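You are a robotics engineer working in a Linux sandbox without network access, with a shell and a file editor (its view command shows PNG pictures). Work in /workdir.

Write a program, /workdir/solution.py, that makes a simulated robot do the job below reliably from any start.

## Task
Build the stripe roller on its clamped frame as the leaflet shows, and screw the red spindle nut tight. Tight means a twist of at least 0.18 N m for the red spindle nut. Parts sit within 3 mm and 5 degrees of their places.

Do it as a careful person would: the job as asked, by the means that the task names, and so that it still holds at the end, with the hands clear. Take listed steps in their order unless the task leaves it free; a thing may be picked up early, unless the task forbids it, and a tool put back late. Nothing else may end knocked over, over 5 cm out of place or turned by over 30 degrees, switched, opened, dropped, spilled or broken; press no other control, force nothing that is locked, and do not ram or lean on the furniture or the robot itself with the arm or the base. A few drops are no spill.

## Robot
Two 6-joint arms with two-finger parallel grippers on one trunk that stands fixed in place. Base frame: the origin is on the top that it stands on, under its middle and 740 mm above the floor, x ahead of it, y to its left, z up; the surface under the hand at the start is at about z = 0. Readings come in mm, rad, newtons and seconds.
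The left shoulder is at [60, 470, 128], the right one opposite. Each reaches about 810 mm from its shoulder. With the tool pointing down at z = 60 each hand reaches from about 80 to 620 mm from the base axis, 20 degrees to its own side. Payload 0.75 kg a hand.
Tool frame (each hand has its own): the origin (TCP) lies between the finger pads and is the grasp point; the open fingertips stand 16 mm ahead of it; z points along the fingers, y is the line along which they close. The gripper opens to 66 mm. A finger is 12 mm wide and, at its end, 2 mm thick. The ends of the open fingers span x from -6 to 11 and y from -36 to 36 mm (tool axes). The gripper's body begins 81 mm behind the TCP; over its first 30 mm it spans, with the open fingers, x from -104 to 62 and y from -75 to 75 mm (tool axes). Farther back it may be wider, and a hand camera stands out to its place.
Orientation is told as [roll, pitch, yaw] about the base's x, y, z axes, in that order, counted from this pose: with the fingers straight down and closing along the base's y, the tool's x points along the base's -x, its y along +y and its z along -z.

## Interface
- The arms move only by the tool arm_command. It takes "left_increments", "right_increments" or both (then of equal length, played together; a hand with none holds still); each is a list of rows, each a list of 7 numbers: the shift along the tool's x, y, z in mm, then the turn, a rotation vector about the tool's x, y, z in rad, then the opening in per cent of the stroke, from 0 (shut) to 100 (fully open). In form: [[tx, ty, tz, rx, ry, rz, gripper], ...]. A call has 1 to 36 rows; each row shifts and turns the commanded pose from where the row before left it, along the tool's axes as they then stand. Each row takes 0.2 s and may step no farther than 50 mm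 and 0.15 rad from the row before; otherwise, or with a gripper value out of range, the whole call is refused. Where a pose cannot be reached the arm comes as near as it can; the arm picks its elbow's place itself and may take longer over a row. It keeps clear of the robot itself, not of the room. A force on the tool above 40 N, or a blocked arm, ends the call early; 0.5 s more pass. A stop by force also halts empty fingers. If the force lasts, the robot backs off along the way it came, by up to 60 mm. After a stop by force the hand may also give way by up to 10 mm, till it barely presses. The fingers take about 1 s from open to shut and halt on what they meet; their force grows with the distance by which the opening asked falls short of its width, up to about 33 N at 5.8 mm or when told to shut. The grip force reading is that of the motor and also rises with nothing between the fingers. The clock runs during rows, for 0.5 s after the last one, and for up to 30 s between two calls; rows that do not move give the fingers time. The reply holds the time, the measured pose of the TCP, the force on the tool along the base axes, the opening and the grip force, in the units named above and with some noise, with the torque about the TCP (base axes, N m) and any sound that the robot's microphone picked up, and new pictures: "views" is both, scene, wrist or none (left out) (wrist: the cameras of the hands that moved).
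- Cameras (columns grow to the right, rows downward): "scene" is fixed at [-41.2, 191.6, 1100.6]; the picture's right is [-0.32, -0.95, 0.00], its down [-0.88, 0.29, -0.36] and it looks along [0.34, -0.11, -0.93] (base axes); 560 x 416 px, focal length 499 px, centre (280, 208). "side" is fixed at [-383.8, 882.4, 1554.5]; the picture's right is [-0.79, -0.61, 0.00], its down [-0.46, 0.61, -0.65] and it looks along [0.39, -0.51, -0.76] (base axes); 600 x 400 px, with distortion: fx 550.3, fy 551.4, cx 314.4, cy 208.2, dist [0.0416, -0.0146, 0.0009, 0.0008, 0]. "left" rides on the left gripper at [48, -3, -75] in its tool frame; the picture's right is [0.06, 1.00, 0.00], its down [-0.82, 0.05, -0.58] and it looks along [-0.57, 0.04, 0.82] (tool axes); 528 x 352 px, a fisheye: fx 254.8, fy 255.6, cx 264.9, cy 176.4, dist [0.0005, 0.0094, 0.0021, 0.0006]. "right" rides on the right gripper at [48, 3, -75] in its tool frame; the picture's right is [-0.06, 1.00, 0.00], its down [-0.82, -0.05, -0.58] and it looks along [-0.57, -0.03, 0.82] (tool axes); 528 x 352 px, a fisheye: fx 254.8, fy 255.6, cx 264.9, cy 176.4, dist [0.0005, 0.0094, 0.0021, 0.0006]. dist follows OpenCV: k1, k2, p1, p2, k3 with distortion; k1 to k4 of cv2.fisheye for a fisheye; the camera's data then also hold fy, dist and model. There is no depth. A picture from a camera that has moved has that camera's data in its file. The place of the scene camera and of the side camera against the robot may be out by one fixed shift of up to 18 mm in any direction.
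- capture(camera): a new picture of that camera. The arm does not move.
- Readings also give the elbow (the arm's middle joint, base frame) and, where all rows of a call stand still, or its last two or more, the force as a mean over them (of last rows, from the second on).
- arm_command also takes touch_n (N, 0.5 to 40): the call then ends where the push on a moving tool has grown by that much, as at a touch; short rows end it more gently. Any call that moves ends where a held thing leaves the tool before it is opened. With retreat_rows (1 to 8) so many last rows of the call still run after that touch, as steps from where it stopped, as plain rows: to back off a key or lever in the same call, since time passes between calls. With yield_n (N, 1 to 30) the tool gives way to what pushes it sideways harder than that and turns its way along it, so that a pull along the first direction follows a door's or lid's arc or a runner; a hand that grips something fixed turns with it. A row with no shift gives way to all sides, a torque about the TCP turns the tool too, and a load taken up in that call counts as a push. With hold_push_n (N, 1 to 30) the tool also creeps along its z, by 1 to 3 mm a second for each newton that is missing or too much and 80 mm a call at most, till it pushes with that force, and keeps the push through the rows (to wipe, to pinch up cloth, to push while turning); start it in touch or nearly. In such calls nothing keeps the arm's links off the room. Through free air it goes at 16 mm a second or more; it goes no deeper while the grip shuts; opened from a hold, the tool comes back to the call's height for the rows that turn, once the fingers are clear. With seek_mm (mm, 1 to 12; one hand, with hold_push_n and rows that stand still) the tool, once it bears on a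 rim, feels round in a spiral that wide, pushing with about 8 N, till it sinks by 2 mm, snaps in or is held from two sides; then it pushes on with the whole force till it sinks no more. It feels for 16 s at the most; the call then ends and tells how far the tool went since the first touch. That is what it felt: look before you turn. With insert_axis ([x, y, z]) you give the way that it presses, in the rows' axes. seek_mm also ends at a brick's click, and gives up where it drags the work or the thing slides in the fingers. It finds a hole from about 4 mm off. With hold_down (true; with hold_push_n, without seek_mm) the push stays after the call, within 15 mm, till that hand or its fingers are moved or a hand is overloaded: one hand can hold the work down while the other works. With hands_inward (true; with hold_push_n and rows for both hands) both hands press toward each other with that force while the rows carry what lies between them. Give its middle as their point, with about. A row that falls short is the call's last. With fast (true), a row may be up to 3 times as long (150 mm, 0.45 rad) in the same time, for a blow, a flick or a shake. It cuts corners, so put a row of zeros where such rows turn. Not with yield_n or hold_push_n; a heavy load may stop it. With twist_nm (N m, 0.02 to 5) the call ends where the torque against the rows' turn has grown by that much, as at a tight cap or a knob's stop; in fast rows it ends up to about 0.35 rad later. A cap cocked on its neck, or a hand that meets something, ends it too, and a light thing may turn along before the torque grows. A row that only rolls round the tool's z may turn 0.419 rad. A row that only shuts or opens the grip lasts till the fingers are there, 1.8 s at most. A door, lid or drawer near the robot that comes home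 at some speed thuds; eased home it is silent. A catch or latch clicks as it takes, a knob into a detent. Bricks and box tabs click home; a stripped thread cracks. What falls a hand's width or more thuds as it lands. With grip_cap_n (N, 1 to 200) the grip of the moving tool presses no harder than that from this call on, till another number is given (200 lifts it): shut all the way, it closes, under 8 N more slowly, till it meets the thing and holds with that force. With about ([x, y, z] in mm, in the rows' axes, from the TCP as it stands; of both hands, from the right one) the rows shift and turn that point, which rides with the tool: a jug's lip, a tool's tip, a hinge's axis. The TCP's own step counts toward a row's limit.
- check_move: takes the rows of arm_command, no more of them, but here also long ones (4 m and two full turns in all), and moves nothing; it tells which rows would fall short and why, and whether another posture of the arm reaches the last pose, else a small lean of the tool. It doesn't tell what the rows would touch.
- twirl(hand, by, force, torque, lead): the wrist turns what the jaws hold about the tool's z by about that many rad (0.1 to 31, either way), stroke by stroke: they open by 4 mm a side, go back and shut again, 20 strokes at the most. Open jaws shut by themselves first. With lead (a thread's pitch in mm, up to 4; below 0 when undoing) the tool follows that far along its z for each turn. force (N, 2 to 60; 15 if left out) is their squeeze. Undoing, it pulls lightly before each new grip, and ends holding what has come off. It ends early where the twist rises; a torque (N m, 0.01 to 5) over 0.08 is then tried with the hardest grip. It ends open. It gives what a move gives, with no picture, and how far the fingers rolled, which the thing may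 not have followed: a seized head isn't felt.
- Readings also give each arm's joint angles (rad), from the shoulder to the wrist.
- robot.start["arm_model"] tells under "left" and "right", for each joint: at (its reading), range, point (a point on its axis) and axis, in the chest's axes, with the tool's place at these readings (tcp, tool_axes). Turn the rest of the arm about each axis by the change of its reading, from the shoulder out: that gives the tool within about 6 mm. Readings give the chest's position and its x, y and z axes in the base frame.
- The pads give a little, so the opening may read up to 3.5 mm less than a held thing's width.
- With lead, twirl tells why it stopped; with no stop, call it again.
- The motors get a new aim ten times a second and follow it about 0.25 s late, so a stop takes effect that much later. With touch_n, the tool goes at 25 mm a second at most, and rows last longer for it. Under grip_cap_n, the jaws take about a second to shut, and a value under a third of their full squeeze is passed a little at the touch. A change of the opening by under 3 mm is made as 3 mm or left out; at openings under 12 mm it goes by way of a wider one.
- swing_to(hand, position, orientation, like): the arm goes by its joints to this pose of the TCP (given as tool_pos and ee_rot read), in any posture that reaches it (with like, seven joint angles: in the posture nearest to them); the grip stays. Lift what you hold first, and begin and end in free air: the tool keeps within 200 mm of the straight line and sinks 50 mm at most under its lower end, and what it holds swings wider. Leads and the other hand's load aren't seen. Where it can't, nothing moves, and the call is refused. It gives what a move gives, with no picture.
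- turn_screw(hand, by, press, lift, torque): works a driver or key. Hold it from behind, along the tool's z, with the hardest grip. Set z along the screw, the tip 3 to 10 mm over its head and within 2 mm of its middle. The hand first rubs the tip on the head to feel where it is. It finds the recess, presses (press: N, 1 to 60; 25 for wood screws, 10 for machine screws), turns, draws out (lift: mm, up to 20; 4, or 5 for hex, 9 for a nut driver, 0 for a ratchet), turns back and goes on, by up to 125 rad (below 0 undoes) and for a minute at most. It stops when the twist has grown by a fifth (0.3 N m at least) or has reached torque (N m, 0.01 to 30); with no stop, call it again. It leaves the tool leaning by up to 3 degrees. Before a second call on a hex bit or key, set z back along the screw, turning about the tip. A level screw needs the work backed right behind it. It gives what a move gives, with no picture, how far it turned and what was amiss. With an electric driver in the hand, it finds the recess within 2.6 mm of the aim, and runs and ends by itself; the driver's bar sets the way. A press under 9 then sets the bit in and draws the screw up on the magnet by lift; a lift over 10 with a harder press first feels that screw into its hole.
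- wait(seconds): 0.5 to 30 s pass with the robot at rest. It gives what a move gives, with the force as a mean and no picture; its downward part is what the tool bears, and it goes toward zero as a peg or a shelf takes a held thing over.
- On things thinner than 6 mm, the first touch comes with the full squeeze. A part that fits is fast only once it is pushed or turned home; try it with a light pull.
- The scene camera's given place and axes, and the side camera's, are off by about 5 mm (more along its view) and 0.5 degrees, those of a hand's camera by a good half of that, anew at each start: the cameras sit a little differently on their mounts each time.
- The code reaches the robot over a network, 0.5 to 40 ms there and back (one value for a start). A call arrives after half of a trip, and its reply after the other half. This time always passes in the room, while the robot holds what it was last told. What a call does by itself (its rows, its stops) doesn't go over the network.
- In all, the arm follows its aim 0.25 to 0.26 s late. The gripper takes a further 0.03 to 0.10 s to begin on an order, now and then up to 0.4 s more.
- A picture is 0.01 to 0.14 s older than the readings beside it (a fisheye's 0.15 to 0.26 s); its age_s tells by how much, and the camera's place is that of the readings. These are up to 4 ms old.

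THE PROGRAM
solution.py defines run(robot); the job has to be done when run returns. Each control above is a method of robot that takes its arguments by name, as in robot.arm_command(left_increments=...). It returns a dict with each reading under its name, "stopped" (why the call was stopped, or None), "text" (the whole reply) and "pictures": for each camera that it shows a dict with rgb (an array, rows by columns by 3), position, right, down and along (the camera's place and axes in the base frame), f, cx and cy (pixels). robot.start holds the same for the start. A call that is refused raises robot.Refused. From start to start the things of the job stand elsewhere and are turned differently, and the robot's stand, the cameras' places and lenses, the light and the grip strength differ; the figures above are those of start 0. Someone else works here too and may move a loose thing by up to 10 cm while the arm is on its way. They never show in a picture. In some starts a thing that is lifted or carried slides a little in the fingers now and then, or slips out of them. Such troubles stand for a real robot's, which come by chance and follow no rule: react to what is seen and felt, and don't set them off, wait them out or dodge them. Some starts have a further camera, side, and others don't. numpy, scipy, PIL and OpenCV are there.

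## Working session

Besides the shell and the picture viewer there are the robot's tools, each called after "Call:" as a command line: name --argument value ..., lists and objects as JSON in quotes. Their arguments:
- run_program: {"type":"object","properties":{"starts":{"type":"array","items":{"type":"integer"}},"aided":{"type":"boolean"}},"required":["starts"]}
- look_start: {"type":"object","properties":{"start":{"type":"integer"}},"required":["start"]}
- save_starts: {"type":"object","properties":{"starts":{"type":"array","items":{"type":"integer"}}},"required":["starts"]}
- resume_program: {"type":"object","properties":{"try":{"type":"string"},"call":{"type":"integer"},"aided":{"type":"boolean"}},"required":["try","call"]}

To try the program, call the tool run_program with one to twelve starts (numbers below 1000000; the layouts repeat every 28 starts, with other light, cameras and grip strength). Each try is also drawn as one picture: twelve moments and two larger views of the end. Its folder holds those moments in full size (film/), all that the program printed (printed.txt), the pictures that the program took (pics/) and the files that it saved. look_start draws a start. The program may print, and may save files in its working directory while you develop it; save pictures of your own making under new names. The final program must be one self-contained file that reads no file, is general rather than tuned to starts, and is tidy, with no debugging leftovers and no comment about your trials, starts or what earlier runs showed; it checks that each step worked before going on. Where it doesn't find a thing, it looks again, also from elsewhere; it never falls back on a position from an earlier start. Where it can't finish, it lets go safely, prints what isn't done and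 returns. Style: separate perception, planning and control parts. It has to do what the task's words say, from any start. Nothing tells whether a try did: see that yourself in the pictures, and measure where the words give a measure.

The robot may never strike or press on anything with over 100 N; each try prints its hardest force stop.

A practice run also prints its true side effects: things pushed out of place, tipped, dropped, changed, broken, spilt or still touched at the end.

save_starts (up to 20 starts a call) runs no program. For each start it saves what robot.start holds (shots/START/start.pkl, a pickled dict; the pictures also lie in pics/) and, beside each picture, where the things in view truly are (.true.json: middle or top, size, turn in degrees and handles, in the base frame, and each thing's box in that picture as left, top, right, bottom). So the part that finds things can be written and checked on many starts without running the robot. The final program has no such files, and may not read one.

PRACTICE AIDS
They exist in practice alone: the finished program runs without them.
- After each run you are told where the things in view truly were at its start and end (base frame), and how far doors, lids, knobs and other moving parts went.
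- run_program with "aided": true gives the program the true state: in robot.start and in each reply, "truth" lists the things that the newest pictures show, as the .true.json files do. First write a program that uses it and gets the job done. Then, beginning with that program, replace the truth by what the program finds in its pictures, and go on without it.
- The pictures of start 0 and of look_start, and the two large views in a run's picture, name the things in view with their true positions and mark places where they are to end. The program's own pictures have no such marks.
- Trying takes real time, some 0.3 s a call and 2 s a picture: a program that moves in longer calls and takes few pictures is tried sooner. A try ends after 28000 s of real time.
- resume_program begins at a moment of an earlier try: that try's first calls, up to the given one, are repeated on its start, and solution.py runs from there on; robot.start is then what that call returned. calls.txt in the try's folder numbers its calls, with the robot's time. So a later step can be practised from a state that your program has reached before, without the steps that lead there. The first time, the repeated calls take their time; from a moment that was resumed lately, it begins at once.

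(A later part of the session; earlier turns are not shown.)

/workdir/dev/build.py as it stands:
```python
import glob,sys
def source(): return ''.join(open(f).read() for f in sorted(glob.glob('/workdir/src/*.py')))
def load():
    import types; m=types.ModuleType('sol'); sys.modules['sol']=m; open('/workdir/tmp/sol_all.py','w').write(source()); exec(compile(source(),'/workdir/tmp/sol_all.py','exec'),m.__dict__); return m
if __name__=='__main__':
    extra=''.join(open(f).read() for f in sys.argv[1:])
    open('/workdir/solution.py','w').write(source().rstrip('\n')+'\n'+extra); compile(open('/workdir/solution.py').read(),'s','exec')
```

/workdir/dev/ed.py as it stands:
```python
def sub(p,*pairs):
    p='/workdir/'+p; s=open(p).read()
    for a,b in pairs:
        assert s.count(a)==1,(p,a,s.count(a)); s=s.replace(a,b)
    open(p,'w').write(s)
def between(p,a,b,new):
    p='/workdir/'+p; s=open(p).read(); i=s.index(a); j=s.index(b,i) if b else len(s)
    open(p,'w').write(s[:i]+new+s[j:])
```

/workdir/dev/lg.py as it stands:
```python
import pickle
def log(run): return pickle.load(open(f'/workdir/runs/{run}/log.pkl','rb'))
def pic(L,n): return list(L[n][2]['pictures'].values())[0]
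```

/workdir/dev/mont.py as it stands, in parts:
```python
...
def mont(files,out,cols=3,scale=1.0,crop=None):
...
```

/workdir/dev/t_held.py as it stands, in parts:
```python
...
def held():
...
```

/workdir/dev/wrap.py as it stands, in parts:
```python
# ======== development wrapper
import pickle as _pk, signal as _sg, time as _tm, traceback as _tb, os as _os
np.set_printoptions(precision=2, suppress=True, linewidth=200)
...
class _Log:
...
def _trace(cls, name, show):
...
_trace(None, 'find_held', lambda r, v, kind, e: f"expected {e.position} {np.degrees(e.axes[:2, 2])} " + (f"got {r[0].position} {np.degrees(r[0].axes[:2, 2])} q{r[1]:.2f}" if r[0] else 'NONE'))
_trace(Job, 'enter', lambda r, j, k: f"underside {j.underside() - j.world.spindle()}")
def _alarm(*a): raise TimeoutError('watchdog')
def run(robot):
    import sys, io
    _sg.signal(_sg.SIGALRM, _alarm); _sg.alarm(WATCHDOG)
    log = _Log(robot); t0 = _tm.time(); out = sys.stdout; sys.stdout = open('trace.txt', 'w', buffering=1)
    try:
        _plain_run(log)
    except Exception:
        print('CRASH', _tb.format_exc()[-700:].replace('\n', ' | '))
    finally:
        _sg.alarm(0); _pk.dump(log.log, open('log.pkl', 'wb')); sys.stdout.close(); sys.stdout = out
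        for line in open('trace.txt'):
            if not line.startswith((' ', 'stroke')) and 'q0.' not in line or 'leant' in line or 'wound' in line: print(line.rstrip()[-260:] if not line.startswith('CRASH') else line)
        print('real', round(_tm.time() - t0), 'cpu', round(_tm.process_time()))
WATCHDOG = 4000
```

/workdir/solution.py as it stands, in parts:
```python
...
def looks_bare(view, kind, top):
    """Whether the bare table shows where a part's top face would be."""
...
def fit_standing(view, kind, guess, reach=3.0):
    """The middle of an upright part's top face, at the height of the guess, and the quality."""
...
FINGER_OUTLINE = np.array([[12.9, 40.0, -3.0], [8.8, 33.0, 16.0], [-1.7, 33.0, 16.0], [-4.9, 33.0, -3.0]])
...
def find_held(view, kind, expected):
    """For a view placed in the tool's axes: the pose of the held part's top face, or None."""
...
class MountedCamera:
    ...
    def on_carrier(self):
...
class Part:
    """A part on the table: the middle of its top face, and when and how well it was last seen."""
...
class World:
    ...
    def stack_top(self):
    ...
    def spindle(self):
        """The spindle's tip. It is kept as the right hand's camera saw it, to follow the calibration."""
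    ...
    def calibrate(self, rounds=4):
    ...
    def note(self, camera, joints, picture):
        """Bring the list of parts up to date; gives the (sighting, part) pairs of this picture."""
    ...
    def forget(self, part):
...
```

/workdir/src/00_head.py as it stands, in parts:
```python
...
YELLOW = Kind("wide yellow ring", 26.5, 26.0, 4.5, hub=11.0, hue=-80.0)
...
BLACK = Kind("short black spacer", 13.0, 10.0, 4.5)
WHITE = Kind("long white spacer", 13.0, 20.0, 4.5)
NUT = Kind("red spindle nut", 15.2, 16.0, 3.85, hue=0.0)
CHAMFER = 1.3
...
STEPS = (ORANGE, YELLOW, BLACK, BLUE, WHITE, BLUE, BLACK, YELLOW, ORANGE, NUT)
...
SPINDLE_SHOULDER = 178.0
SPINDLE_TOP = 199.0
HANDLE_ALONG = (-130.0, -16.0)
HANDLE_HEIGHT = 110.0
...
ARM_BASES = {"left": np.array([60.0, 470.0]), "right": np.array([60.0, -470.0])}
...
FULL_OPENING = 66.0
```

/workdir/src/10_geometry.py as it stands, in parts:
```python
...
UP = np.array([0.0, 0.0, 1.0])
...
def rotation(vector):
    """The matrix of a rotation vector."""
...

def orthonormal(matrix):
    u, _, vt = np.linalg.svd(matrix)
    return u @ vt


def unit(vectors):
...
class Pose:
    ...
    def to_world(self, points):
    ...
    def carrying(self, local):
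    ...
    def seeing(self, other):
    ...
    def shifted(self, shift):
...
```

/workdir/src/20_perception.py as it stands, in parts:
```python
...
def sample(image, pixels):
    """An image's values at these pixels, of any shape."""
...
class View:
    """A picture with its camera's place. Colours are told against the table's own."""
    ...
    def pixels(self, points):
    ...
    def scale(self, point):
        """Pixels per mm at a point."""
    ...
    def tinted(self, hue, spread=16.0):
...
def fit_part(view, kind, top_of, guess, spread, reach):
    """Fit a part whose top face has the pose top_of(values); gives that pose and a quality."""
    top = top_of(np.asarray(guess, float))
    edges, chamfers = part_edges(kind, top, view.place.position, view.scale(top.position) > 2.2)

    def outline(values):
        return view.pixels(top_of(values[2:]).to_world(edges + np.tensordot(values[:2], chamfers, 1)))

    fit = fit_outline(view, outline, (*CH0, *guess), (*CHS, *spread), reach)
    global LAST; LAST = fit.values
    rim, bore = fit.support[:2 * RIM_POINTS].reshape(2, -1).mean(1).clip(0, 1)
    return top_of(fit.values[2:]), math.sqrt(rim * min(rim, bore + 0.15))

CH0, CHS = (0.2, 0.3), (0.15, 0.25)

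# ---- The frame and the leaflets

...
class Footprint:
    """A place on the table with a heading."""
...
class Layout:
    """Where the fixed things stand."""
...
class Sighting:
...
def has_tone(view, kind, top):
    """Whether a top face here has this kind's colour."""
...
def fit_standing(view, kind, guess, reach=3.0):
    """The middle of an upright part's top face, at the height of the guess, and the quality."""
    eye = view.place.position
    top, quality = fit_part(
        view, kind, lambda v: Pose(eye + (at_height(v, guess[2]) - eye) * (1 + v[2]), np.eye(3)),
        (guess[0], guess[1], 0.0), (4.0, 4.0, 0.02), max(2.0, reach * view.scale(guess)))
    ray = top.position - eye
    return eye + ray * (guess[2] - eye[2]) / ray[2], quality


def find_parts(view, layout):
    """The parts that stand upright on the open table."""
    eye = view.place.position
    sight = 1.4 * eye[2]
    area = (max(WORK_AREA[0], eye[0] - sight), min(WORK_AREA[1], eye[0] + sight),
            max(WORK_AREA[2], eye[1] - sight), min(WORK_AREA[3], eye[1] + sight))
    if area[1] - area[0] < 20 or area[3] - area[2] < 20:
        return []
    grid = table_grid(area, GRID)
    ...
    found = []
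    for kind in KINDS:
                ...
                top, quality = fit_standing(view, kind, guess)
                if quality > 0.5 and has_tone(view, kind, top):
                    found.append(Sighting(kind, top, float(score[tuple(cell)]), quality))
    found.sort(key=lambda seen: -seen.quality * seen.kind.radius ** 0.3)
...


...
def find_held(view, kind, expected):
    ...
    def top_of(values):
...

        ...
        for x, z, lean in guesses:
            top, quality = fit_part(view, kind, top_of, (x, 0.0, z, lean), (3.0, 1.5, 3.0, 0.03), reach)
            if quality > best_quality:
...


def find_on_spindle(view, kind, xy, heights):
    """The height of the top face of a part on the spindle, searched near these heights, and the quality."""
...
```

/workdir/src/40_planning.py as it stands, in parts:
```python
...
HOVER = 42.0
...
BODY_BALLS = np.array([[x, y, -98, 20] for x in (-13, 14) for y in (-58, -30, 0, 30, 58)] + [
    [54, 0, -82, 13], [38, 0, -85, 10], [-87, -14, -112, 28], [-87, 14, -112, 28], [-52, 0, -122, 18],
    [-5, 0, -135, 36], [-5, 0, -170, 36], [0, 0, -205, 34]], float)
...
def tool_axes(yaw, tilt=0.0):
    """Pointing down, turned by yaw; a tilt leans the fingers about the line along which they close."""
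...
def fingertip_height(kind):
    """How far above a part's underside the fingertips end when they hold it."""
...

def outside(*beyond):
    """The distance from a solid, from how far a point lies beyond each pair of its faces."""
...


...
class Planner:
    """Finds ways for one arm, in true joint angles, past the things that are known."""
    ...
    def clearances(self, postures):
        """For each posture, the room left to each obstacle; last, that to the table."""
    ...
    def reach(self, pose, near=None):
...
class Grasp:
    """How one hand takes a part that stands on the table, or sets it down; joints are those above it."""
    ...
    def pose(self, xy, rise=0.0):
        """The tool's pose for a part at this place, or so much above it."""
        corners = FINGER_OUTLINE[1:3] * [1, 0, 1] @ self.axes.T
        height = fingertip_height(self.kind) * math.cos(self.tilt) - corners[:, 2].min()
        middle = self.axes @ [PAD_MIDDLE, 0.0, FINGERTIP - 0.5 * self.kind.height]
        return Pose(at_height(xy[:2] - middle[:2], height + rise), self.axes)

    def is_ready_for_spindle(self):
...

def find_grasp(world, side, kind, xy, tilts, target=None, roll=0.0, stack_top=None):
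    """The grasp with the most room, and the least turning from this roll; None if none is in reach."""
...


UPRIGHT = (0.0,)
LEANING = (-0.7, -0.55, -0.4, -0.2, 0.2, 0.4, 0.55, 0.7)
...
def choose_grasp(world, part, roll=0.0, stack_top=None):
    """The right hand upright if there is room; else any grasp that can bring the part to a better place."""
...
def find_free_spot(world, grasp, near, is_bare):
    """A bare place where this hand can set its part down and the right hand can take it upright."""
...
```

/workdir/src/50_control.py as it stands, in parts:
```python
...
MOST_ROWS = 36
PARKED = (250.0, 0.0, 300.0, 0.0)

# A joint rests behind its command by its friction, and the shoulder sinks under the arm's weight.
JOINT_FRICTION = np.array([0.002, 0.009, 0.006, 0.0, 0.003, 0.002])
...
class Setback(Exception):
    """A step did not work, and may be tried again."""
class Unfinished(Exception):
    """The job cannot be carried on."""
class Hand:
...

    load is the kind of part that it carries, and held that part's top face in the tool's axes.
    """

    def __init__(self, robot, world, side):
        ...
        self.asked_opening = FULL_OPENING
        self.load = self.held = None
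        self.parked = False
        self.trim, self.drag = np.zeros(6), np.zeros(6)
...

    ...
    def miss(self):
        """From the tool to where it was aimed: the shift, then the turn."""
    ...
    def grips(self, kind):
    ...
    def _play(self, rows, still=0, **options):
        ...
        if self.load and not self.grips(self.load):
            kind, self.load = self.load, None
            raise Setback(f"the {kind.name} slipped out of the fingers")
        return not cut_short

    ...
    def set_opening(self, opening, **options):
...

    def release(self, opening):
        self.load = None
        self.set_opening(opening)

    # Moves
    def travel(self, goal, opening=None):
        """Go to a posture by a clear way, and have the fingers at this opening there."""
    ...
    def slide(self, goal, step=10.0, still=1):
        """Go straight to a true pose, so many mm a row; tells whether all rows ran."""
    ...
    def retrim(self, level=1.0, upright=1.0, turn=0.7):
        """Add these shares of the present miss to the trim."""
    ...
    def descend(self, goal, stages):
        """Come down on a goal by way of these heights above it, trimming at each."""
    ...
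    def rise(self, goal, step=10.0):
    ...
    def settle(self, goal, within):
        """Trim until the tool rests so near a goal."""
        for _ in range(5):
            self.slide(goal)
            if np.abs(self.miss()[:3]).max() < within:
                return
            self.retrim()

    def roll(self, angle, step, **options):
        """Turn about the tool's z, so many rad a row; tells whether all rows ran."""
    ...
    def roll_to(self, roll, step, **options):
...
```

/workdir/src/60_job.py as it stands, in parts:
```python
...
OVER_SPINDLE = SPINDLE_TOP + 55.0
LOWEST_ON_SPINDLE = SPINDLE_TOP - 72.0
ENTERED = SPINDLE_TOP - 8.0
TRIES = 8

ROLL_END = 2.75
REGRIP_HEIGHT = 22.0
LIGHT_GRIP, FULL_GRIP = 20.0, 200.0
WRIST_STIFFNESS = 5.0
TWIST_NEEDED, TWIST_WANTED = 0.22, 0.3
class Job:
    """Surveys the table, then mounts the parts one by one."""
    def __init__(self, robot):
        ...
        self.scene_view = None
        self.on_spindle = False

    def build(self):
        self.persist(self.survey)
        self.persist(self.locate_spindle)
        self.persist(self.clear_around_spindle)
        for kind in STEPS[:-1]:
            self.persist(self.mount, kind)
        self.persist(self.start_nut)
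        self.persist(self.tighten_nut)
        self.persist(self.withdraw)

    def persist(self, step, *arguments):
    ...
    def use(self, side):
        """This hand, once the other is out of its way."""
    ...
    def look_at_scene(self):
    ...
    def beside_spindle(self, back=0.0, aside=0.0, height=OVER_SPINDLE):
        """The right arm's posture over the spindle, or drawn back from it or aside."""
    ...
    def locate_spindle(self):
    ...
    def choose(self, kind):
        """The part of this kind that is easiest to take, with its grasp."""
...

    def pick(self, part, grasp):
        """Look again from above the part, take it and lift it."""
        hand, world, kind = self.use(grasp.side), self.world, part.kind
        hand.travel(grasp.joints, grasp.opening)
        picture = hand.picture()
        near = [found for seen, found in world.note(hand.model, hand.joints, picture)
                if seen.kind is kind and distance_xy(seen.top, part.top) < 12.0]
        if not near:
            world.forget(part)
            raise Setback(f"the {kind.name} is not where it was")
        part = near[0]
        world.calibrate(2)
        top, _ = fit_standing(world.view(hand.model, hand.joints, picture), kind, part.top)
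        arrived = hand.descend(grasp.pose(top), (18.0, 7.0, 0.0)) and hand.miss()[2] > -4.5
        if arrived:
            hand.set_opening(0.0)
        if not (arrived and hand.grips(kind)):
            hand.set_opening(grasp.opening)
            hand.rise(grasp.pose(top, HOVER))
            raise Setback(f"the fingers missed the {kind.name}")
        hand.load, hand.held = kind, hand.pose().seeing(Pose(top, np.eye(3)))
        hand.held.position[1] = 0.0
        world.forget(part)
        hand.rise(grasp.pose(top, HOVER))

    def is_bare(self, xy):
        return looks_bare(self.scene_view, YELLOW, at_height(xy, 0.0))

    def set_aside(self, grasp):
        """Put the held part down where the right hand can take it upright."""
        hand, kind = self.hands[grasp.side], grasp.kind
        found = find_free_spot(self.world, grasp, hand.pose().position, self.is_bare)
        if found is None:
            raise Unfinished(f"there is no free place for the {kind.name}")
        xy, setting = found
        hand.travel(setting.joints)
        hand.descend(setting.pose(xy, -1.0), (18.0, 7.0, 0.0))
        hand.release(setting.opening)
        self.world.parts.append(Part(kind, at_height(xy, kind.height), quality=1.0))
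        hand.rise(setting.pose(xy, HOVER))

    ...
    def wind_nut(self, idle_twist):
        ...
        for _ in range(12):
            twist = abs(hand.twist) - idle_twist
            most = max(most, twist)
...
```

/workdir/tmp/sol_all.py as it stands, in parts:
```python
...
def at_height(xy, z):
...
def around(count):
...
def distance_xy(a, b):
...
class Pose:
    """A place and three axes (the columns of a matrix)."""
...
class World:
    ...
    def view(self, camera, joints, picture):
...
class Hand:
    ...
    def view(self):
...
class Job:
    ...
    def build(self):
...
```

```bash
cd /workdir; python3 - <<'E'
import sys; sys.path.insert(0,'dev')
from ed import *
sub('src/20_perception.py',("(*CH0, *guess), (*CHS, *spread), reach)\n    global LAST; LAST = fit.values\n","(0.2, 0.3, *guess), (0.15, 0.25, *spread), reach)\n"),("\nCH0, CHS = (0.2, 0.3), (0.15, 0.25)\n","\n"),
("""                if quality > 0.5 and has_tone(view, kind, top):
""","""                in_shadow = kind is BLACK and score[tuple(cell)] > 0.46 and view.scale(top) > 1.3
                if quality > (0.25 if in_shadow else 0.5) and has_tone(view, kind, top):
"""))
E
cat > dev/t_views.py <<'E'
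"""find_parts on all logged views: sightings that match no known part, and near parts missed."""
import sys,pickle,glob; sys.path.insert(0,'/workdir/dev')
from lg import *; import build, numpy as np, cv2
cv2.setNumThreads(1)
np.set_printoptions(precision=1,suppress=True,linewidth=200)
S=build.load()
def one(f):
    run=f.split('/')[-2]; L=log(run); out=[]
    for n,d in pickle.load(open(f,'rb')).items():
        if not d['caller'].startswith('note<') or d['spindle'] is None: continue
        v=S.View(pic(L,n),S.Pose(d['pos'],d['axes'])); lay=S.Layout(S.Footprint(*d['layout'][0]),[S.Footprint(*l) for l in d['layout'][1]])
        F=S.find_parts(v,lay)
        for s in F:
            if not any(k==s.kind.name and S.distance_xy(t,s.top)<6 for k,t in d['parts']): out.append(f'{run} {n} {d["caller"]} NEW {s.kind.name} {s.top} c{s.contrast:.2f} q{s.quality:.2f} stack{d["stack"]}')
        if d['caller']=='note<pick':
            k,t=min(d['parts'],key=lambda p:np.linalg.norm(v.pixels(p[1])-[265,125]))
            if not any(k==s.kind.name and S.distance_xy(t,s.top)<6 for s in F): out.append(f'{run} {n} MISS {k} {t}')
    return out
if __name__=='__main__':
    from multiprocessing import Pool
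    for o in Pool(2).map(one,sorted(glob.glob('/workdir/runs/%s*/views.pkl'%sys.argv[1]))): print('\n'.join(o))
E
python3 dev/t_views.py 014; python3 dev/t_parts.py 0 56 > tmp/tp_new.txt; cut -c1-150 tmp/tp_old.txt; cut -c1-150 tmp/tp_new.txt
```

```text
time 1.5107916349138006
scene  yellow ring hit 112 miss 0 false 0 | c [0.69 0.92 0.97] q [0.7  0.76 0.97] | false c  q 
scene ow blue ring hit 111 miss 0 false 0 | c [0.72 0.88 0.93] q [0.59 0.76 0.9 ] | false c  q 
scene nge end disc hit 111 miss 1 false 0 | c [0.87 0.9  0.95] q [0.76 0.87 0.98] | false c  q 
scene  spindle nut hit 55 miss 1 false 0 | c [0.8  0.86 0.91] q [0.67 0.77 0.94] | false c  q 
scene white spacer hit 56 miss 0 false 1 | c [0.85 0.89 0.96] q [0.71 0.78 0.98] | false c [0.61 0.61] q [0.56 0.56]
scene black spacer hit 110 miss 2 false 1 | c [0.43 0.59 0.69] q [0.52 0.61 0.82] | false c [0.46 0.46] q [0.5 0.5]
right  yellow ring hit 73 miss 15 false 0 | c [0.51 0.68 0.95] q [0.5  0.59 0.93] | false c  q 
right ow blue ring hit 61 miss 6 false 0 | c [0.58 0.81 0.93] q [0.55 0.59 0.89] | false c  q 
right nge end disc hit 61 miss 2 false 1 | c [0.5  0.65 0.94] q [0.51 0.54 0.96] | false c [0.42 0.42] q [0.55 0.55]
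right  spindle nut hit 34 miss 1 false 1 | c [0.76 0.87 0.91] q [0.59 0.78 0.93] | false c [0.51 0.51] q [0.5 0.5]
right white spacer hit 33 miss 2 false 0 | c [0.77 0.9  0.95] q [0.65 0.83 0.98] | false c  q 
right black spacer hit 50 miss 6 false 0 | c [0.48 0.6  0.76] q [0.51 0.55 0.74] | false c  q 
left  yellow ring hit 43 miss 4 false 0 | c [0.67 0.83 0.92] q [0.5  0.63 0.92] | false c  q 
left ow blue ring hit 20 miss 1 false 0 | c [0.83 0.86 0.89] q [0.75 0.81 0.92] | false c  q 
left nge end disc hit 18 miss 2 false 0 | c [0.79 0.84 0.92] q [0.51 0.59 0.92] | false c  q 
left  spindle nut hit 7 miss 0 false 0 | c [0.82 0.82 0.85] q [0.63 0.65 0.77] | false c  q 
left white spacer hit 15 miss 1 false 0 | c [0.81 0.82 0.91] q [0.55 0.59 0.96] | false c  q 
left black spacer hit 16 miss 0 false 0 | c [0.68 0.69 0.77] q [0.55 0.59 0.73] | false c  q 
time 1.4364276330059496
scene  yellow ring hit 112 miss 0 false 0 | c [0.69 0.92 0.97] q [0.69 0.79 0.97] | false c  q 
scene ow blue ring hit 111 miss 0 false 0 | c [0.72 0.88 0.93] q [0.57 0.73 0.89] | false c  q 
scene nge end disc hit 111 miss 1 false 1 | c [0.87 0.9  0.95] q [0.73 0.88 0.98] | false c [0.6 0.6] q [0.55 0.55]
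scene  spindle nut hit 55 miss 1 false 3 | c [0.8  0.86 0.91] q [0.62 0.77 0.93] | false c [0.59 0.59] q [0.52 0.54]
scene white spacer hit 56 miss 0 false 0 | c [0.85 0.89 0.96] q [0.71 0.77 0.98] | false c  q 
scene black spacer hit 109 miss 3 false 0 | c [0.43 0.59 0.69] q [0.52 0.62 0.82] | false c  q 
right  yellow ring hit 73 miss 15 false 0 | c [0.51 0.68 0.95] q [0.52 0.58 0.92] | false c  q 
right ow blue ring hit 61 miss 6 false 0 | c [0.58 0.81 0.93] q [0.55 0.64 0.87] | false c  q 
right nge end disc hit 61 miss 2 false 1 | c [0.5  0.65 0.94] q [0.52 0.54 0.96] | false c [0.42 0.42] q [0.54 0.54]
right  spindle nut hit 34 miss 1 false 0 | c [0.77 0.87 0.91] q [0.5  0.74 0.9 ] | false c  q 
right white spacer hit 33 miss 2 false 0 | c [0.77 0.9  0.95] q [0.66 0.83 0.98] | false c  q 
right black spacer hit 50 miss 7 false 0 | c [0.48 0.62 0.76] q [0.51 0.54 0.75] | false c  q 
left  yellow ring hit 43 miss 4 false 0 | c [0.67 0.83 0.92] q [0.54 0.6  0.92] | false c  q 
left ow blue ring hit 20 miss 1 false 0 | c [0.83 0.86 0.89] q [0.75 0.81 0.92] | false c  q 
left nge end disc hit 18 miss 2 false 0 | c [0.79 0.84 0.92] q [0.51 0.59 0.93] | false c  q 
left  spindle nut hit 7 miss 0 false 0 | c [0.82 0.82 0.85] q [0.54 0.56 0.82] | false c  q 
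left white spacer hit 16 miss 1 false 0 | c [0.81 0.82 0.91] q [0.52 0.53 0.96] | false c  q 
left black spacer hit 16 miss 0 false 0 | c [0.68 0.69 0.77] q [0.56 0.63 0.74] | false c  q 
```

```bash
cd /workdir; cat > tmp/z.py <<'E'
import sys,pickle; sys.path.insert(0,'dev')
from lg import *; import build, numpy as np, cv2
from mont import mont
ims=[]
for run in ('014_start7',):
    L=log(run)
    for n,d in pickle.load(open(f'runs/{run}/views.pkl','rb')).items():
        if d['caller']=='view<inspect': ims.append(pic(L,n)['rgb'][:230,150:380])
mont(ims,'tmp/m.png',5,1.15)
E
python3 tmp/z.py
```

```text
(no output)
```

View /workdir/tmp/m.png

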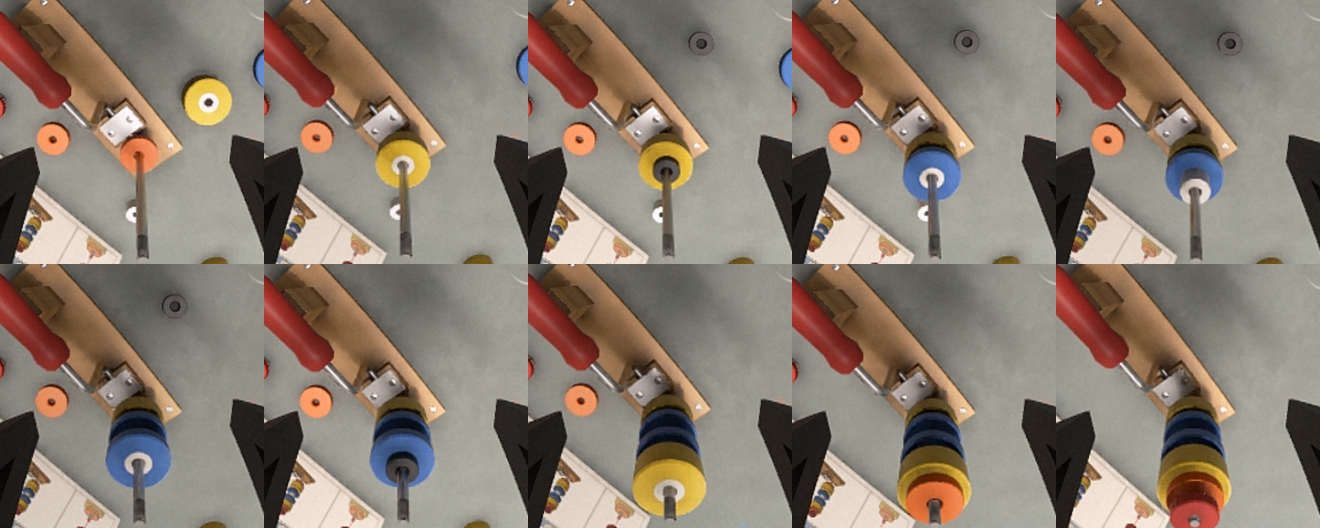

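```bash
cd /workdir; python3 - <<'E'
import sys; sys.path.insert(0,'dev')
from ed import *
between('src/20_perception.py','def find_on_spindle(',None,'''def tone_share(view, kind, top):
    """The share of a top face, on the spindle, that has this kind's tone."""
    inner = max(kind.hub, kind.bore + CHAMFER) + 1.0
    face = view.pixels(top + np.linspace(inner, kind.radius - 2.0, 4)[:, None, None] * around(24))
    if kind.hue is not None:
        return np.mean(sample(view.tinted(kind.hue), face) > 0.2)
    bright = sample(view.light, face) > view.table_light - 0.1
    return np.mean((sample(view.saturation, face) < 0.25) & (bright == (kind is WHITE)))


def find_on_spindle(view, kind, xy, heights):
    """The height of the top face of a part on the spindle, searched near these heights, and how sure that is."""
    found = []
    for height in heights:
        guess = at_height(xy, height)
        top, rim, _ = fit_part(view, kind, lambda top: Pose(top, np.eye(3)), guess, (0.7, 0.7, 3.0),
                               2.0 * view.scale(guess))
        near = distance_xy(top.position, xy) < 3.0
        found.append((near * rim * tone_share(view, kind, top.position), top.position[2]))
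        print('', round(rim,2), round(tone_share(view, kind, top.position),2), end='') if 0 else None
    sureness, height = max(found)
    return height, sureness
''')
sub('src/20_perception.py',('''gives that pose and a quality."""''','''gives that pose, its rim's support and a quality."""'''),
("return top_of(fit.values[2:]), math.sqrt","return top_of(fit.values[2:]), rim, math.sqrt"),
("    top, quality = fit_part(\n","    top, _, quality = fit_part(\n"),("            top, quality = fit_part(view, kind, top_of,","            top, _, quality = fit_part(view, kind, top_of,"),
("        print('', round(rim,2), round(tone_share(view, kind, top.position),2), end='') if 0 else None\n",""))
E
cat > dev/t_seat.py <<'E'
import sys,pickle,glob; sys.path.insert(0,'/workdir/dev')
from lg import *; import build, numpy as np
S=build.load(); tops=42+np.cumsum([k.height for k in S.STEPS]); R={}
for f in sorted(glob.glob('/workdir/runs/*/views.pkl')):
    run=f.split('/')[-2]; L=log(run)
    for n,d in pickle.load(open(f,'rb')).items():
        if d['caller']!='view<inspect': continue
        v=S.View(pic(L,n),S.Pose(d['pos'],d['axes'])); i=d['stack']
        for j,tag in ((i,'H1'),(i+1,'H0')):
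            if j>9: continue
            h,q=S.find_on_spindle(v,S.STEPS[j],d['spindle'],[tops[j]])
            R.setdefault((j,tag),[]).append(f"{h-tops[j]:+.1f}/{q:.2f}/{S.tone_share(v,S.STEPS[j],S.at_height(d['spindle'],h)):.2f}")
        h,q=S.find_on_spindle(v,S.STEPS[i],d['spindle'],np.arange(tops[i]-12,tops[i]+40,4.)); R.setdefault((i,'scan1'),[]).append(f"{h-tops[i]:+.1f}/{q:.2f}     ")
        if i<9: h,q=S.find_on_spindle(v,S.STEPS[i+1],d['spindle'],np.arange(tops[i+1],215,4.)); R.setdefault((i+1,'scan0'),[]).append(f"{h-tops[i+1]:+.1f}/{q:.2f}     ")
for k in sorted(R,key=lambda k:(k[1],k[0])): print(k,S.STEPS[k[0]].name[:14],'  '.join(R[k][-8:]))
E
python3 dev/t_seat.py
```

```text
(1, 'H0') wide yellow ri +3.8/0.00/0.00  +3.6/0.00/0.00  -2.3/0.00/0.00  -2.3/0.00/0.00
(2, 'H0') short black sp +1.3/0.01/0.05  +1.0/0.00/0.10  +2.2/0.00/0.10  +3.1/0.01/0.14
(3, 'H0') narrow blue ri +3.0/0.00/0.00  -0.6/0.00/0.00  -4.0/0.00/0.00  +2.2/0.00/0.00
(4, 'H0') long white spa +0.6/0.00/0.22  -0.0/0.00/0.23  +0.7/0.01/0.25  +0.8/0.00/0.15
(5, 'H0') narrow blue ri +2.6/0.00/0.16  -2.7/0.01/0.11  -3.4/0.02/0.15  -4.3/0.00/0.15
(6, 'H0') short black sp +1.8/0.02/0.21  +2.3/0.02/0.21  +2.7/0.03/0.27  +0.8/0.03/0.26
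(7, 'H0') wide yellow ri +1.4/0.00/0.00  +0.5/0.00/0.00  +0.8/0.00/0.00
(8, 'H0') orange end dis +1.3/0.00/0.00  +0.9/0.00/0.00  +0.6/0.00/0.00
(9, 'H0') red spindle nu -2.5/0.00/0.01  -2.4/0.00/0.00  -2.3/0.00/0.00
(0, 'H1') orange end dis +2.1/0.64/1.00  +0.7/0.58/1.00  +2.6/0.58/1.00  +1.4/0.65/1.00
(1, 'H1') wide yellow ri -0.7/0.74/0.97  -0.6/0.77/0.98  -0.9/0.76/0.98  -0.6/0.80/1.00
(2, 'H1') short black sp -0.9/0.49/0.88  -0.8/0.56/0.79  +1.7/0.55/0.84  +0.2/0.61/0.79
(3, 'H1') narrow blue ri -0.5/0.42/0.75  -0.9/0.62/0.77  -0.5/0.60/0.82  -1.5/0.77/0.91
(4, 'H1') long white spa +0.6/0.52/0.92  +1.7/0.62/0.91  +1.6/0.59/0.90  -0.1/0.64/0.89
(5, 'H1') narrow blue ri -0.6/0.53/0.83  -0.1/0.70/0.83  +0.3/0.56/0.89  -1.7/0.69/0.90
(6, 'H1') short black sp +0.6/0.74/0.95  +0.9/0.67/1.00  +0.4/0.69/0.97
(7, 'H1') wide yellow ri -0.1/0.75/0.91  -0.5/0.73/0.91  -1.6/0.77/0.91
(8, 'H1') orange end dis +0.7/0.69/0.88  -0.2/0.59/0.90  -0.2/0.68/0.90
(9, 'H1') red spindle nu +0.5/0.61/1.00  +0.3/0.73/1.00  -0.0/0.72/1.00
(1, 'scan0') wide yellow ri +133.9/0.00       +134.5/0.00       +134.8/0.00       +138.8/0.00     
(2, 'scan0') short black sp +3.3/0.01       +115.6/0.03       +122.3/0.02       +59.2/0.04     
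(3, 'scan0') narrow blue ri +61.7/0.02       +112.0/0.00       +112.1/0.00       +109.9/0.00     
(4, 'scan0') long white spa +92.6/0.05       +69.7/0.11       +89.6/0.16       +88.2/0.13     
(5, 'scan0') narrow blue ri +43.8/0.02       -2.7/0.01       -3.4/0.02       +10.2/0.00     
(6, 'scan0') short black sp +2.3/0.02       +59.5/0.03       +8.2/0.03       +0.8/0.03     
(7, 'scan0') wide yellow ri +43.4/0.00       +46.5/0.00       +44.9/0.00     
(8, 'scan0') orange end dis +34.8/0.00       +33.4/0.01       +32.2/0.00     
(9, 'scan0') red spindle nu +19.6/0.00       +16.2/0.00       +15.8/0.00     
(0, 'scan1') orange end dis +3.4/0.64       +2.2/0.70       +5.2/0.63       -1.4/0.76     
(1, 'scan1') wide yellow ri +0.7/0.75       -1.9/0.79       -1.6/0.79       -1.3/0.83     
(2, 'scan1') short black sp -5.6/0.61       -0.2/0.56       -3.5/0.59       +0.2/0.61     
(3, 'scan1') narrow blue ri +0.4/0.51       -0.4/0.63       +0.2/0.64       -1.5/0.77     
(4, 'scan1') long white spa -0.3/0.52       +1.2/0.65       +0.8/0.61       -1.0/0.66     
(5, 'scan1') narrow blue ri -0.3/0.56       -0.1/0.70       +0.6/0.62       -1.4/0.71     
(6, 'scan1') short black sp +0.6/0.74       +0.6/0.68       +0.1/0.71     
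(7, 'scan1') wide yellow ri +0.4/0.76       -0.7/0.73       -1.6/0.77     
(8, 'scan1') orange end dis +1.0/0.71       -0.5/0.64       +0.2/0.75     
(9, 'scan1') red spindle nu +0.5/0.61       +0.7/0.76       +0.1/0.86     
```

```bash
cd /workdir; python3 - <<'E'
import sys; sys.path.insert(0,'dev')
from ed import *
sub('src/00_head.py',("SPINDLE_TOP = 199.0\n","THREAD_START = 187.5\nSPINDLE_TOP = 199.0\n"))
# planning: room of a grasp as its own function
between('src/40_planning.py','def find_grasp(','UPRIGHT = (0.0,)','''def room_for(planner, grasp, xy):
    """The posture above a part at this place and the room on the way down to it; None if out of reach."""
    low = planner.reach(grasp.pose(xy))
    high = None if low is None else planner.reach(grasp.pose(xy, HOVER), low)
    if high is None:
        return None, -np.inf
    body = grasp.pose(xy).to_world(BODY_BALLS[:, :3])[:, 2] - BODY_BALLS[:, 3]
    rooms = planner.clearances(np.linspace(low, high, 4)).min(0)
    return high, min(rooms[1:-1].min(), body.min() - 12.0, 0.2 * rooms[0] if rooms[0] < 0 else np.inf)


def find_grasp(world, side, kind, xy, tilts, target=None, roll=0.0, stack_top=None):
    """The grasp with the most room, and the least turning from this roll; None if none is in reach."""
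    outward = xy[:2] - ARM_BASES[side]
    bearing = math.atan2(outward[1], outward[0])
    grasps = []
    for spare in (22.0, 10.0):
        opening = min(FULL_OPENING, 2 * kind.radius + spare)
        planner = Planner(world, side, opening, None, target, stack_top)
        for tilt, turn in itertools.product(tilts, np.radians(np.arange(-160, 161, 10))):
            grasp = Grasp(side, kind, tool_axes(bearing - turn, tilt), tilt, opening)
            joints, room = room_for(planner, grasp, xy)
            if joints is not None:
                score = min(room, 14.0) + 4 * min(room, 0.0) + 30 * (room > 0) + 0.6 * spare
                score -= 1.5 * abs(joints[5] - roll) + 15 * abs(tilt)
                grasps.append(replace(grasp, joints=joints, room=room, score=score))
    return max(grasps, key=lambda grasp: grasp.score, default=None)


''')
sub('src/50_control.py',
("""            kind, self.load = self.load, None
            raise""","""            kind = self.load
            self.release()
            raise"""),
("""    def release(self, opening):
        self.load = None
        self.set_opening(opening)
""","""    def release(self, opening=None):
        opening, self.load = opening or 2 * self.load.radius + 22.0, None
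        self.set_opening(opening)
"""),
("""        self.load = self.held = None
""","""        self.load = self.held = self.grasp = None
"""),
("""    load is the kind of part that it carries, and held that part's top face in the tool's axes.
""","""    load is the kind of part that it carries, held that part's top face in the tool's axes,
    and grasp the way it was taken.
"""),
("""        \"\"\"Trim until the tool rests so near a goal.\"\"\"
        for _ in range(5):
            self.slide(goal)
            if np.abs(self.miss()[:3]).max() < within:
""","""        \"\"\"Trim until the tool rests so near a goal, along each axis.\"\"\"
        for _ in range(5):
            self.slide(goal)
            if np.all(np.abs(self.miss()[:3]) < within):
"""),
("""    # Moves
""","""    def take(self, grasp, top):
        \"\"\"Shut the fingers on a part whose top face has this pose; tells whether they hold it.\"\"\"
        self.set_opening(0.0, grip_cap_n=FULL_GRIP)
        if not self.grips(grasp.kind):
            self.set_opening(grasp.opening)
            return False
        self.load, self.grasp, self.held = grasp.kind, grasp, self.pose().seeing(top)
        self.held.position[1] = 0.0
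        return True

    def look_at_load(self):
        \"\"\"See how the part sits in the fingers by now; gives the picture.\"\"\"
        picture = self.picture()
        self.held = find_held(View(picture, self.model.on_carrier()), self.load, self.held)[0] or self.held
        return picture

    def holding(self, underside, axes):
        \"\"\"The pose, near these axes, that has the held part upright with its underside here.\"\"\"
        axes = turn_between(axes @ self.held.axes[:, 2], UP) @ axes
        return Pose(underside + self.load.height * UP - axes @ self.held.position, axes)

    def underside(self):
        return self.pose().carrying(self.held).to_world([0.0, 0.0, -self.load.height])

    # Moves
"""),
("PARKED = (250.0, 0.0, 300.0, 0.0)\n","PARKED = (250.0, 0.0, 300.0, 0.0)\nLIGHT_GRIP, FULL_GRIP = 20.0, 200.0\n"))
sub('src/10_geometry.py',("def orthonormal(","""def turn_between(a, b):
    \"\"\"The smallest rotation that takes one unit vector to another.\"\"\"
    return rotation(unit(np.cross(a, b)) * math.acos(np.clip(a @ b, -1.0, 1.0)))


def orthonormal("""))
sub('src/60_job.py',("LIGHT_GRIP, FULL_GRIP = 20.0, 200.0\n",""),("REGRIP_HEIGHT = 22.0\n","REGRIP_HEIGHT = 6.0\nREGRIP_OPENING = 54.0\n"),
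("""        self.on_spindle = False

    def build""","""        self.on_spindle = False
        self.brought = 0

    def build"""),
("""        for kind in STEPS[:-1]:
            self.persist(self.mount, kind)
        self.persist(self.start_nut)
        self.persist(self.tighten_nut)
""","""        for kind in STEPS:
            self.persist(self.mount, kind)
        self.persist(self.tighten_nut)
"""))
between('src/60_job.py','    def pick(self',None,'''    def pick(self, part, grasp):
        """Look again from above the part, take it and lift it."""
        hand, world, kind = self.use(grasp.side), self.world, part.kind
        hand.travel(grasp.joints, grasp.opening)
        picture = hand.picture()
        near = [found for seen, found in world.note(hand.model, hand.joints, picture)
                if seen.kind is kind and distance_xy(seen.top, part.top) < 12.0]
        if not near:
            world.forget(part)
            raise Setback(f"the {kind.name} is not where it was")
        part = near[0]
        world.calibrate(2)
        top, _ = fit_standing(world.view(hand.model, hand.joints, picture), kind, part.top)
        if room_for(Planner(world, grasp.side, grasp.opening, target=part), grasp, top)[1] < min(grasp.room, 2.0) - 4.0:
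            raise Setback(f"something is now in the way to the {kind.name}")
        arrived = hand.descend(grasp.pose(top), (18.0, 7.0, 0.0)) and hand.miss()[2] > -4.5
        taken = arrived and hand.take(grasp, Pose(top, np.eye(3)))
        if taken:
            world.forget(part)
        hand.rise(grasp.pose(top, HOVER))
        if not taken:
            raise Setback(f"the fingers missed the {kind.name}")

    def is_bare(self, xy):
        return looks_bare(self.scene_view, YELLOW, at_height(xy, 0.0))

    def set_aside(self, hand):
        """Put the held part down where the right hand can take it upright."""
        world, kind = self.world, hand.load
        self.leave_spindle()
        found = find_free_spot(world, hand.grasp, hand.pose().position, self.is_bare)
        if found is None:
            raise Unfinished(f"there is no free place for the {kind.name}")
        xy, setting = found
        self.use(hand.side).travel(setting.joints)
        world.note(hand.model, hand.joints, hand.look_at_load())
        if room_for(Planner(world, hand.side, FULL_OPENING, kind), setting, xy)[1] < 0.0:
            raise Setback(f"the place for the {kind.name} is no longer free")
        goal = hand.holding(at_height(xy, -1.0), setting.axes)
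        hand.descend(goal.shifted(max(0.0, lowest_grip(goal.axes) - goal.position[2]) * UP), (18.0, 7.0, 0.0))
        hand.release(setting.opening)
        world.parts.append(Part(kind, at_height(xy, kind.height), quality=1.0))
        hand.rise(goal.shifted(HOVER * UP))

    def free_hands(self, keep=None):
        """Set aside what the hands hold, except a part of this kind that is ready for the spindle."""
        for hand in self.hands.values():
            if hand.load and not (hand.load is keep and hand.grasp.is_ready_for_spindle()):
                self.set_aside(hand)

    def clear_around_spindle(self):
        """Move away the parts that the growing roller would put out of reach."""
        self.free_hands()
        for part in list(self.world.parts):
            if distance_xy(part.top, self.world.spindle()) < 115.0:
                later = choose_grasp(self.world, part, stack_top=SPINDLE_SHOULDER)
                now = choose_grasp(self.world, part) if not later or later.room < 6.0 else None
                if now and (not later or now.room > later.room + 2.0):
                    self.pick(part, now)
                    self.free_hands()

    def fetch(self, kind):
        """End with a part of this kind upright in the right hand."""
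        for _ in range(4):
            self.free_hands(keep=kind)
            if self.right.load:
                return
            self.pick(*self.choose(kind))
        raise Setback(f"the {kind.name} can't be taken upright")

    # Parts on the spindle

    def seat(self, kind):
        """The height at which the underside of the next part comes to rest."""
        return THREAD_START if kind is NUT else self.world.stack_top()

    def in_line(self, underside):
        """The tool's pose that has the held part upright on the spindle's axis, its underside this high."""
        axes = self.right.chain.pose(self.beside_spindle()).axes
        return self.right.holding(at_height(self.world.spindle(), underside), axes)

    def leave_spindle(self):
        if self.on_spindle:
            hand, aim = self.right, self.right.aim()
            self.on_spindle = False
            hand.rise(Pose(at_height(aim.position, max(OVER_SPINDLE - 10.0, aim.position[2])), aim.axes), 15.0)

    def enter(self, kind):
        """Bring the held part over the spindle, see how it sits in the fingers, and lower it over the tip."""
        hand = self.use("right")
        self.brought += 1
        hand.travel(self.beside_spindle())
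        hand.look_at_load()
        if hand.held.axes[2, 2] > -math.cos(MOST_LEAN):
            self.set_aside(hand)
            raise Setback(f"the {kind.name} has turned in the fingers")
        self.on_spindle = True
        hand.descend(self.in_line(SPINDLE_TOP), (18.0, 10.0, 4.0))
        hand.retrim(turn=0.0)
        hand.slide(self.in_line(SPINDLE_TOP - 14.0), 2.5)
        if hand.underside()[2] > ENTERED:
            hand.rest(3, hold_push_n=6.0, seek_mm=4.0)
        if hand.underside()[2] > ENTERED:
            if self.brought % 2 == 0:
                self.set_aside(hand)
                self.locate_spindle()
            raise Setback(f"the {kind.name} doesn't go over the spindle's tip")

    def lower(self, kind):
        """Take the part as far down the spindle as the hand can go, and let it come to its seat."""
        hand = self.right
        seat = self.in_line(self.seat(kind))
        lowest = max(LOWEST_ON_SPINDLE, seat.position[2], self.world.stack_top() + lowest_grip(seat.axes))
        way = hand.pose().position[2] - lowest
        for rest in np.linspace(way, 0.0, math.ceil((way - 2.0) / 35.0) + 1)[1:]:
            hand.retrim(0.5, 0.5, 0.0)
            hand.slide(Pose(at_height(seat.position, lowest + rest), seat.axes), 6.0)
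        hand.release()

    def height_on_spindle(self, kind, expected):
        """The height of the top of such a part on the spindle, here or above; None if there is none."""
        hand = self.use("right")
        self.leave_spindle()
        for back, aside in ((90.0, 0.0), (70.0, 40.0), (70.0, -40.0)):
            hand.travel(self.beside_spindle(back, aside), FULL_OPENING)
            view = hand.view()
            for heights, needed in (([expected], 0.2), (np.arange(expected, SPINDLE_TOP + kind.height, 4.0), 0.3)):
                height, sureness = find_on_spindle(view, kind, self.world.spindle(), heights)
                if sureness > needed:
                    return height
        return None

    def take_off(self, kind, height):
        """Take a part off the spindle again."""
        hand = self.right
        hand.travel(self.beside_spindle(), FULL_OPENING)
        grasp = Grasp("right", kind, hand.aim().axes, 0.0, FULL_OPENING, self.beside_spindle())
        top = at_height(self.world.spindle(), height)
        self.on_spindle = True
        if hand.descend(grasp.pose(top, height - kind.height), (10.0, 0.0)):
            hand.take(grasp, Pose(top, np.eye(3)))
        self.leave_spindle()

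    def is_seated(self, kind):
        """Whether the part is in its place. One that hangs higher up is taken off."""
        expected = self.seat(kind) + kind.height
        height = self.height_on_spindle(kind, expected)
        if height is not None and height > max(expected + 7.0, LOWEST_ON_SPINDLE):
            self.take_off(kind, height)
            return False
        return height is not None

    def mount(self, kind):
        self.leave_spindle()
        may_have_fallen_on = self.brought and not any(hand.load for hand in self.hands.values())
        if not (may_have_fallen_on and self.is_seated(kind)):
            self.fetch(kind)
            self.enter(kind)
            self.lower(kind)
            if not self.is_seated(kind):
                raise Setback(f"the {kind.name} is not in its place")
        self.brought = 0
        self.world.stack.append(kind)
        self.look_at_scene()

    # The nut

    def centre_on_nut(self):
        hand = self.right
        axes = hand.aim().axes
        place = at_height(self.world.spindle(), self.world.stack_top() + REGRIP_HEIGHT)
        hand.settle(Pose(place, turn_between(axes[:, 2], -UP) @ axes), (1.3, 1.3, 2.5))

    def regrip_nut(self, roll, grip):
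        """Let go of the nut, roll the hand to this angle and take the nut again."""
        hand = self.right
        hand.set_opening(REGRIP_OPENING)
        if distance_xy(hand.pose().position, self.world.spindle()) > 3.0:
            self.centre_on_nut()
        hand.roll_to(roll, 0.41)
        self.centre_on_nut()
        hand.set_opening(0.0, grip_cap_n=grip)
        if not hand.grips(NUT):
            hand.set_opening(REGRIP_OPENING)
            raise Setback("the fingers missed the nut")

    def wind_nut(self, idle_twist):
        """Turn the nut on in small steps till it is tight; gives the highest twist."""
        hand = self.right
        self.regrip_nut(0.0, FULL_GRIP)
        most = 0.0
        for _ in range(12):
            twist = hand.twist_against_roll() - idle_twist
            most = max(most, twist)
            if most > TWIST_WANTED or hand.aimed[5] > 0.45:
                break
            hand.roll(np.clip((TWIST_WANTED + 0.04 - twist) / WRIST_STIFFNESS, 0.02, 0.06), 0.03)
        return most

    def run_nut_down(self):
        """Start the nut under a light push and turn it till it is tight; gives the number of strokes."""
        hand = self.right
        self.regrip_nut(-ROLL_END, LIGHT_GRIP)
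        hand.roll_to(ROLL_END, 0.2, hold_push_n=3.0, twist_nm=0.15)
        idle_twists, wound = [], 0
        for stroke in range(2, 14):
            self.regrip_nut(-ROLL_END, LIGHT_GRIP)
            if hand.roll_to(ROLL_END, 0.25, twist_nm=0.1):
                idle_twists.append(abs(hand.twist))
                continue
            twist = self.wind_nut(np.median(idle_twists or [0.08]))
            wound += twist > TWIST_NEEDED
            if twist > TWIST_WANTED or wound > 1:
                hand.set_opening(REGRIP_OPENING)
                return stroke
        hand.set_opening(REGRIP_OPENING)
        raise Setback("the nut doesn't get tight")

    def reach_nut(self):
        self.leave_spindle()
        self.use("right").travel(self.beside_spindle(height=OVER_SPINDLE - 10.0), REGRIP_OPENING)
        self.on_spindle = True
        self.centre_on_nut()

    def tighten_nut(self):
        """Screw the nut tight. If it is then not down on the roller, undo it."""
        self.reach_nut()
        strokes = self.run_nut_down()
        height = self.height_on_spindle(NUT, self.world.stack_top())
        if height is None:
            raise Setback("the nut is not to be seen on the spindle")
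        if height > self.world.stack_top() + 4.0:
            self.reach_nut()
            for _ in range(strokes + 1):
                self.regrip_nut(ROLL_END, FULL_GRIP)
                self.right.roll_to(-ROLL_END, 0.25)
            self.right.set_opening(REGRIP_OPENING)
            raise Setback("the nut has jammed above the roller")

    def give_up(self):
        """Put down what is held and take the hands out of the way, as far as that can be done."""
        for step in (self.leave_spindle, self.free_hands, self.withdraw):
            try:
                step()
            except (Setback, Unfinished, self.robot.Refused) as trouble:
                print("While clearing up:", trouble)

    def still_to_do(self):
        names = [f"mount the {kind.name}" for kind in STEPS[len(self.world.stack):]]
        return ", ".join(names + ["screw the nut tight"])


def run(robot):
    job = Job(robot)
    try:
        job.build()
    except (Unfinished, robot.Refused) as trouble:
        print(f"Stopped because {trouble}. Not done: {job.still_to_do()}.")
        job.give_up()
''')
sub('src/60_job.py',("hand.twist_against_roll()","abs(hand.twist)"),("ENTERED = SPINDLE_TOP - 8.0\n","ENTERED = SPINDLE_TOP - 8.0\nMOST_LEAN = 0.3\n"))
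sub('src/40_planning.py',("def outside(*beyond):",'''def lowest_grip(axes):
    """The height of the tool above a level surface that its fingertips just clear."""
    return 1.0 - (FINGER_OUTLINE[1:3] * [1, 0, 1] @ axes.T)[:, 2].min()


def outside(*beyond):'''),
("""        corners = FINGER_OUTLINE[1:3] * [1, 0, 1] @ self.axes.T
        height = fingertip_height(self.kind) * math.cos(self.tilt) - corners[:, 2].min()
""","""        height = fingertip_height(self.kind) * math.cos(self.tilt) + lowest_grip(self.axes) - 1.0
"""))
sub('dev/wrap.py',("_trace(Job, 'enter', lambda r, j, k: f\"underside {j.underside() - j.world.spindle()}\")","""_trace(Job, 'enter', lambda r, j, k: f"underside {j.right.underside() - j.world.spindle()}")
_trace(Job, 'height_on_spindle', lambda r, j, k, e: f"seated {k.name} {r if r is None else round(r - e, 1)}")
_trace(Job, 'wind_nut', lambda r, j, i: f"wound {r:.2f} idle {i:.2f}")
_trace(Job, 'run_nut_down', lambda r, j: f"wound in {r} strokes")
VIEWS, HELD, _LOG = {}, [], []
def _keep_view(v, w, c, j, p):
    L = _LOG[0].log; n = max(i for i in range(len(L)) if any(q is p for q in L[i][2].get('pictures', {}).values())); f = _sys._getframe(2)
    VIEWS[n] = dict(pos=v.place.position, axes=v.place.axes, parts=[(q.kind.name, q.top.copy()) for q in w.parts], stack=len(w.stack), spindle=w.spindle() if w.spindle_seen else None, layout=(w.layout.frame and (w.layout.frame.middle, w.layout.frame.yaw), [(l.middle, l.yaw) for l in w.layout.leaflets]), caller=f.f_code.co_name + '<' + f.f_back.f_code.co_name)
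_trace(World, 'view', _keep_view)
_trace(None, 'find_held', lambda r, v, kind, e: HELD.append((kind.name, list(_LOG[0].log[-1][2]['pictures'].values())[0], v.place.position, v.place.axes, e.position.copy(), e.axes.copy())))"""),
("import pickle as _pk,","import sys as _sys, pickle as _pk,"),("log = _Log(robot);","log = _Log(robot); _LOG[:] = [log];"),
("_pk.dump(log.log, open('log.pkl', 'wb'));","_pk.dump(log.log, open('log.pkl', 'wb')); _pk.dump(VIEWS, open('views.pkl', 'wb')); _pk.dump(HELD, open('held.pkl', 'wb'));"),
("WATCHDOG = 4000","WATCHDOG = 6000"))
E
cat dev/dry.py; python3 dev/build.py dev/wrap.py; python3 -m pyflakes solution.py 2>/dev/null | head
```

```text
# dry run against a kinematic fake (start pictures only) to catch programming errors
import sys,pickle,numpy as np,importlib.util,os
os.chdir('/workdir/tmp')
spec=importlib.util.spec_from_file_location('sol','/workdir/solution.py'); S=importlib.util.module_from_spec(spec); sys.modules['sol']=S; spec.loader.exec_module(S)
class Fake:
    class Refused(Exception): pass
    def __init__(s,n):
        s.start=pickle.load(open(f'/workdir/shots/{n}/start.pkl','rb')); s.last={k:v for k,v in s.start.items() if k not in('arm_model','pictures')}
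        s.ch={h:S.Chain(s.start['arm_model'][h]) for h in('left','right')}
    def capture(s,camera): return {'pictures':{camera:s.start['pictures'][camera]}}
    def arm_command(s,**kw):
        r=dict(s.last)
        for h in s.ch:
            if h+'_increments' in kw:
                rows=kw[h+'_increments']; assert 1<=len(rows)<=36
                p=S.read_pose(r,h); q=np.array(r[h+'_joint angles'])[S.MOVING_JOINTS]
                for row in rows:
                    assert np.linalg.norm(row[:3])<=50 and np.linalg.norm(row[3:6])<=.15 and 0<=row[6]<=100,row
                    p=p.carrying(S.Pose(np.array(row[:3]),S.rotation(row[3:6]))); q=s.ch[h].inverse(p,q)
                    assert np.all(q>s.ch[h].low) and np.all(q<s.ch[h].high),q
                r[h+'_tool_pos']=p.position.round(1).tolist(); r[h+'_ee_rot']=S.Rotation.from_matrix(p.axes@S.POINTING_DOWN).as_euler('xyz').tolist()
                r[h+'_joint angles']=np.insert(q,2,0).tolist(); r[h+'_opening']=rows[-1][6]*.66; r['t']+=.2*len(rows)+.5
        s.last=r; return r
S.run(Fake(int(sys.argv[1])))
```

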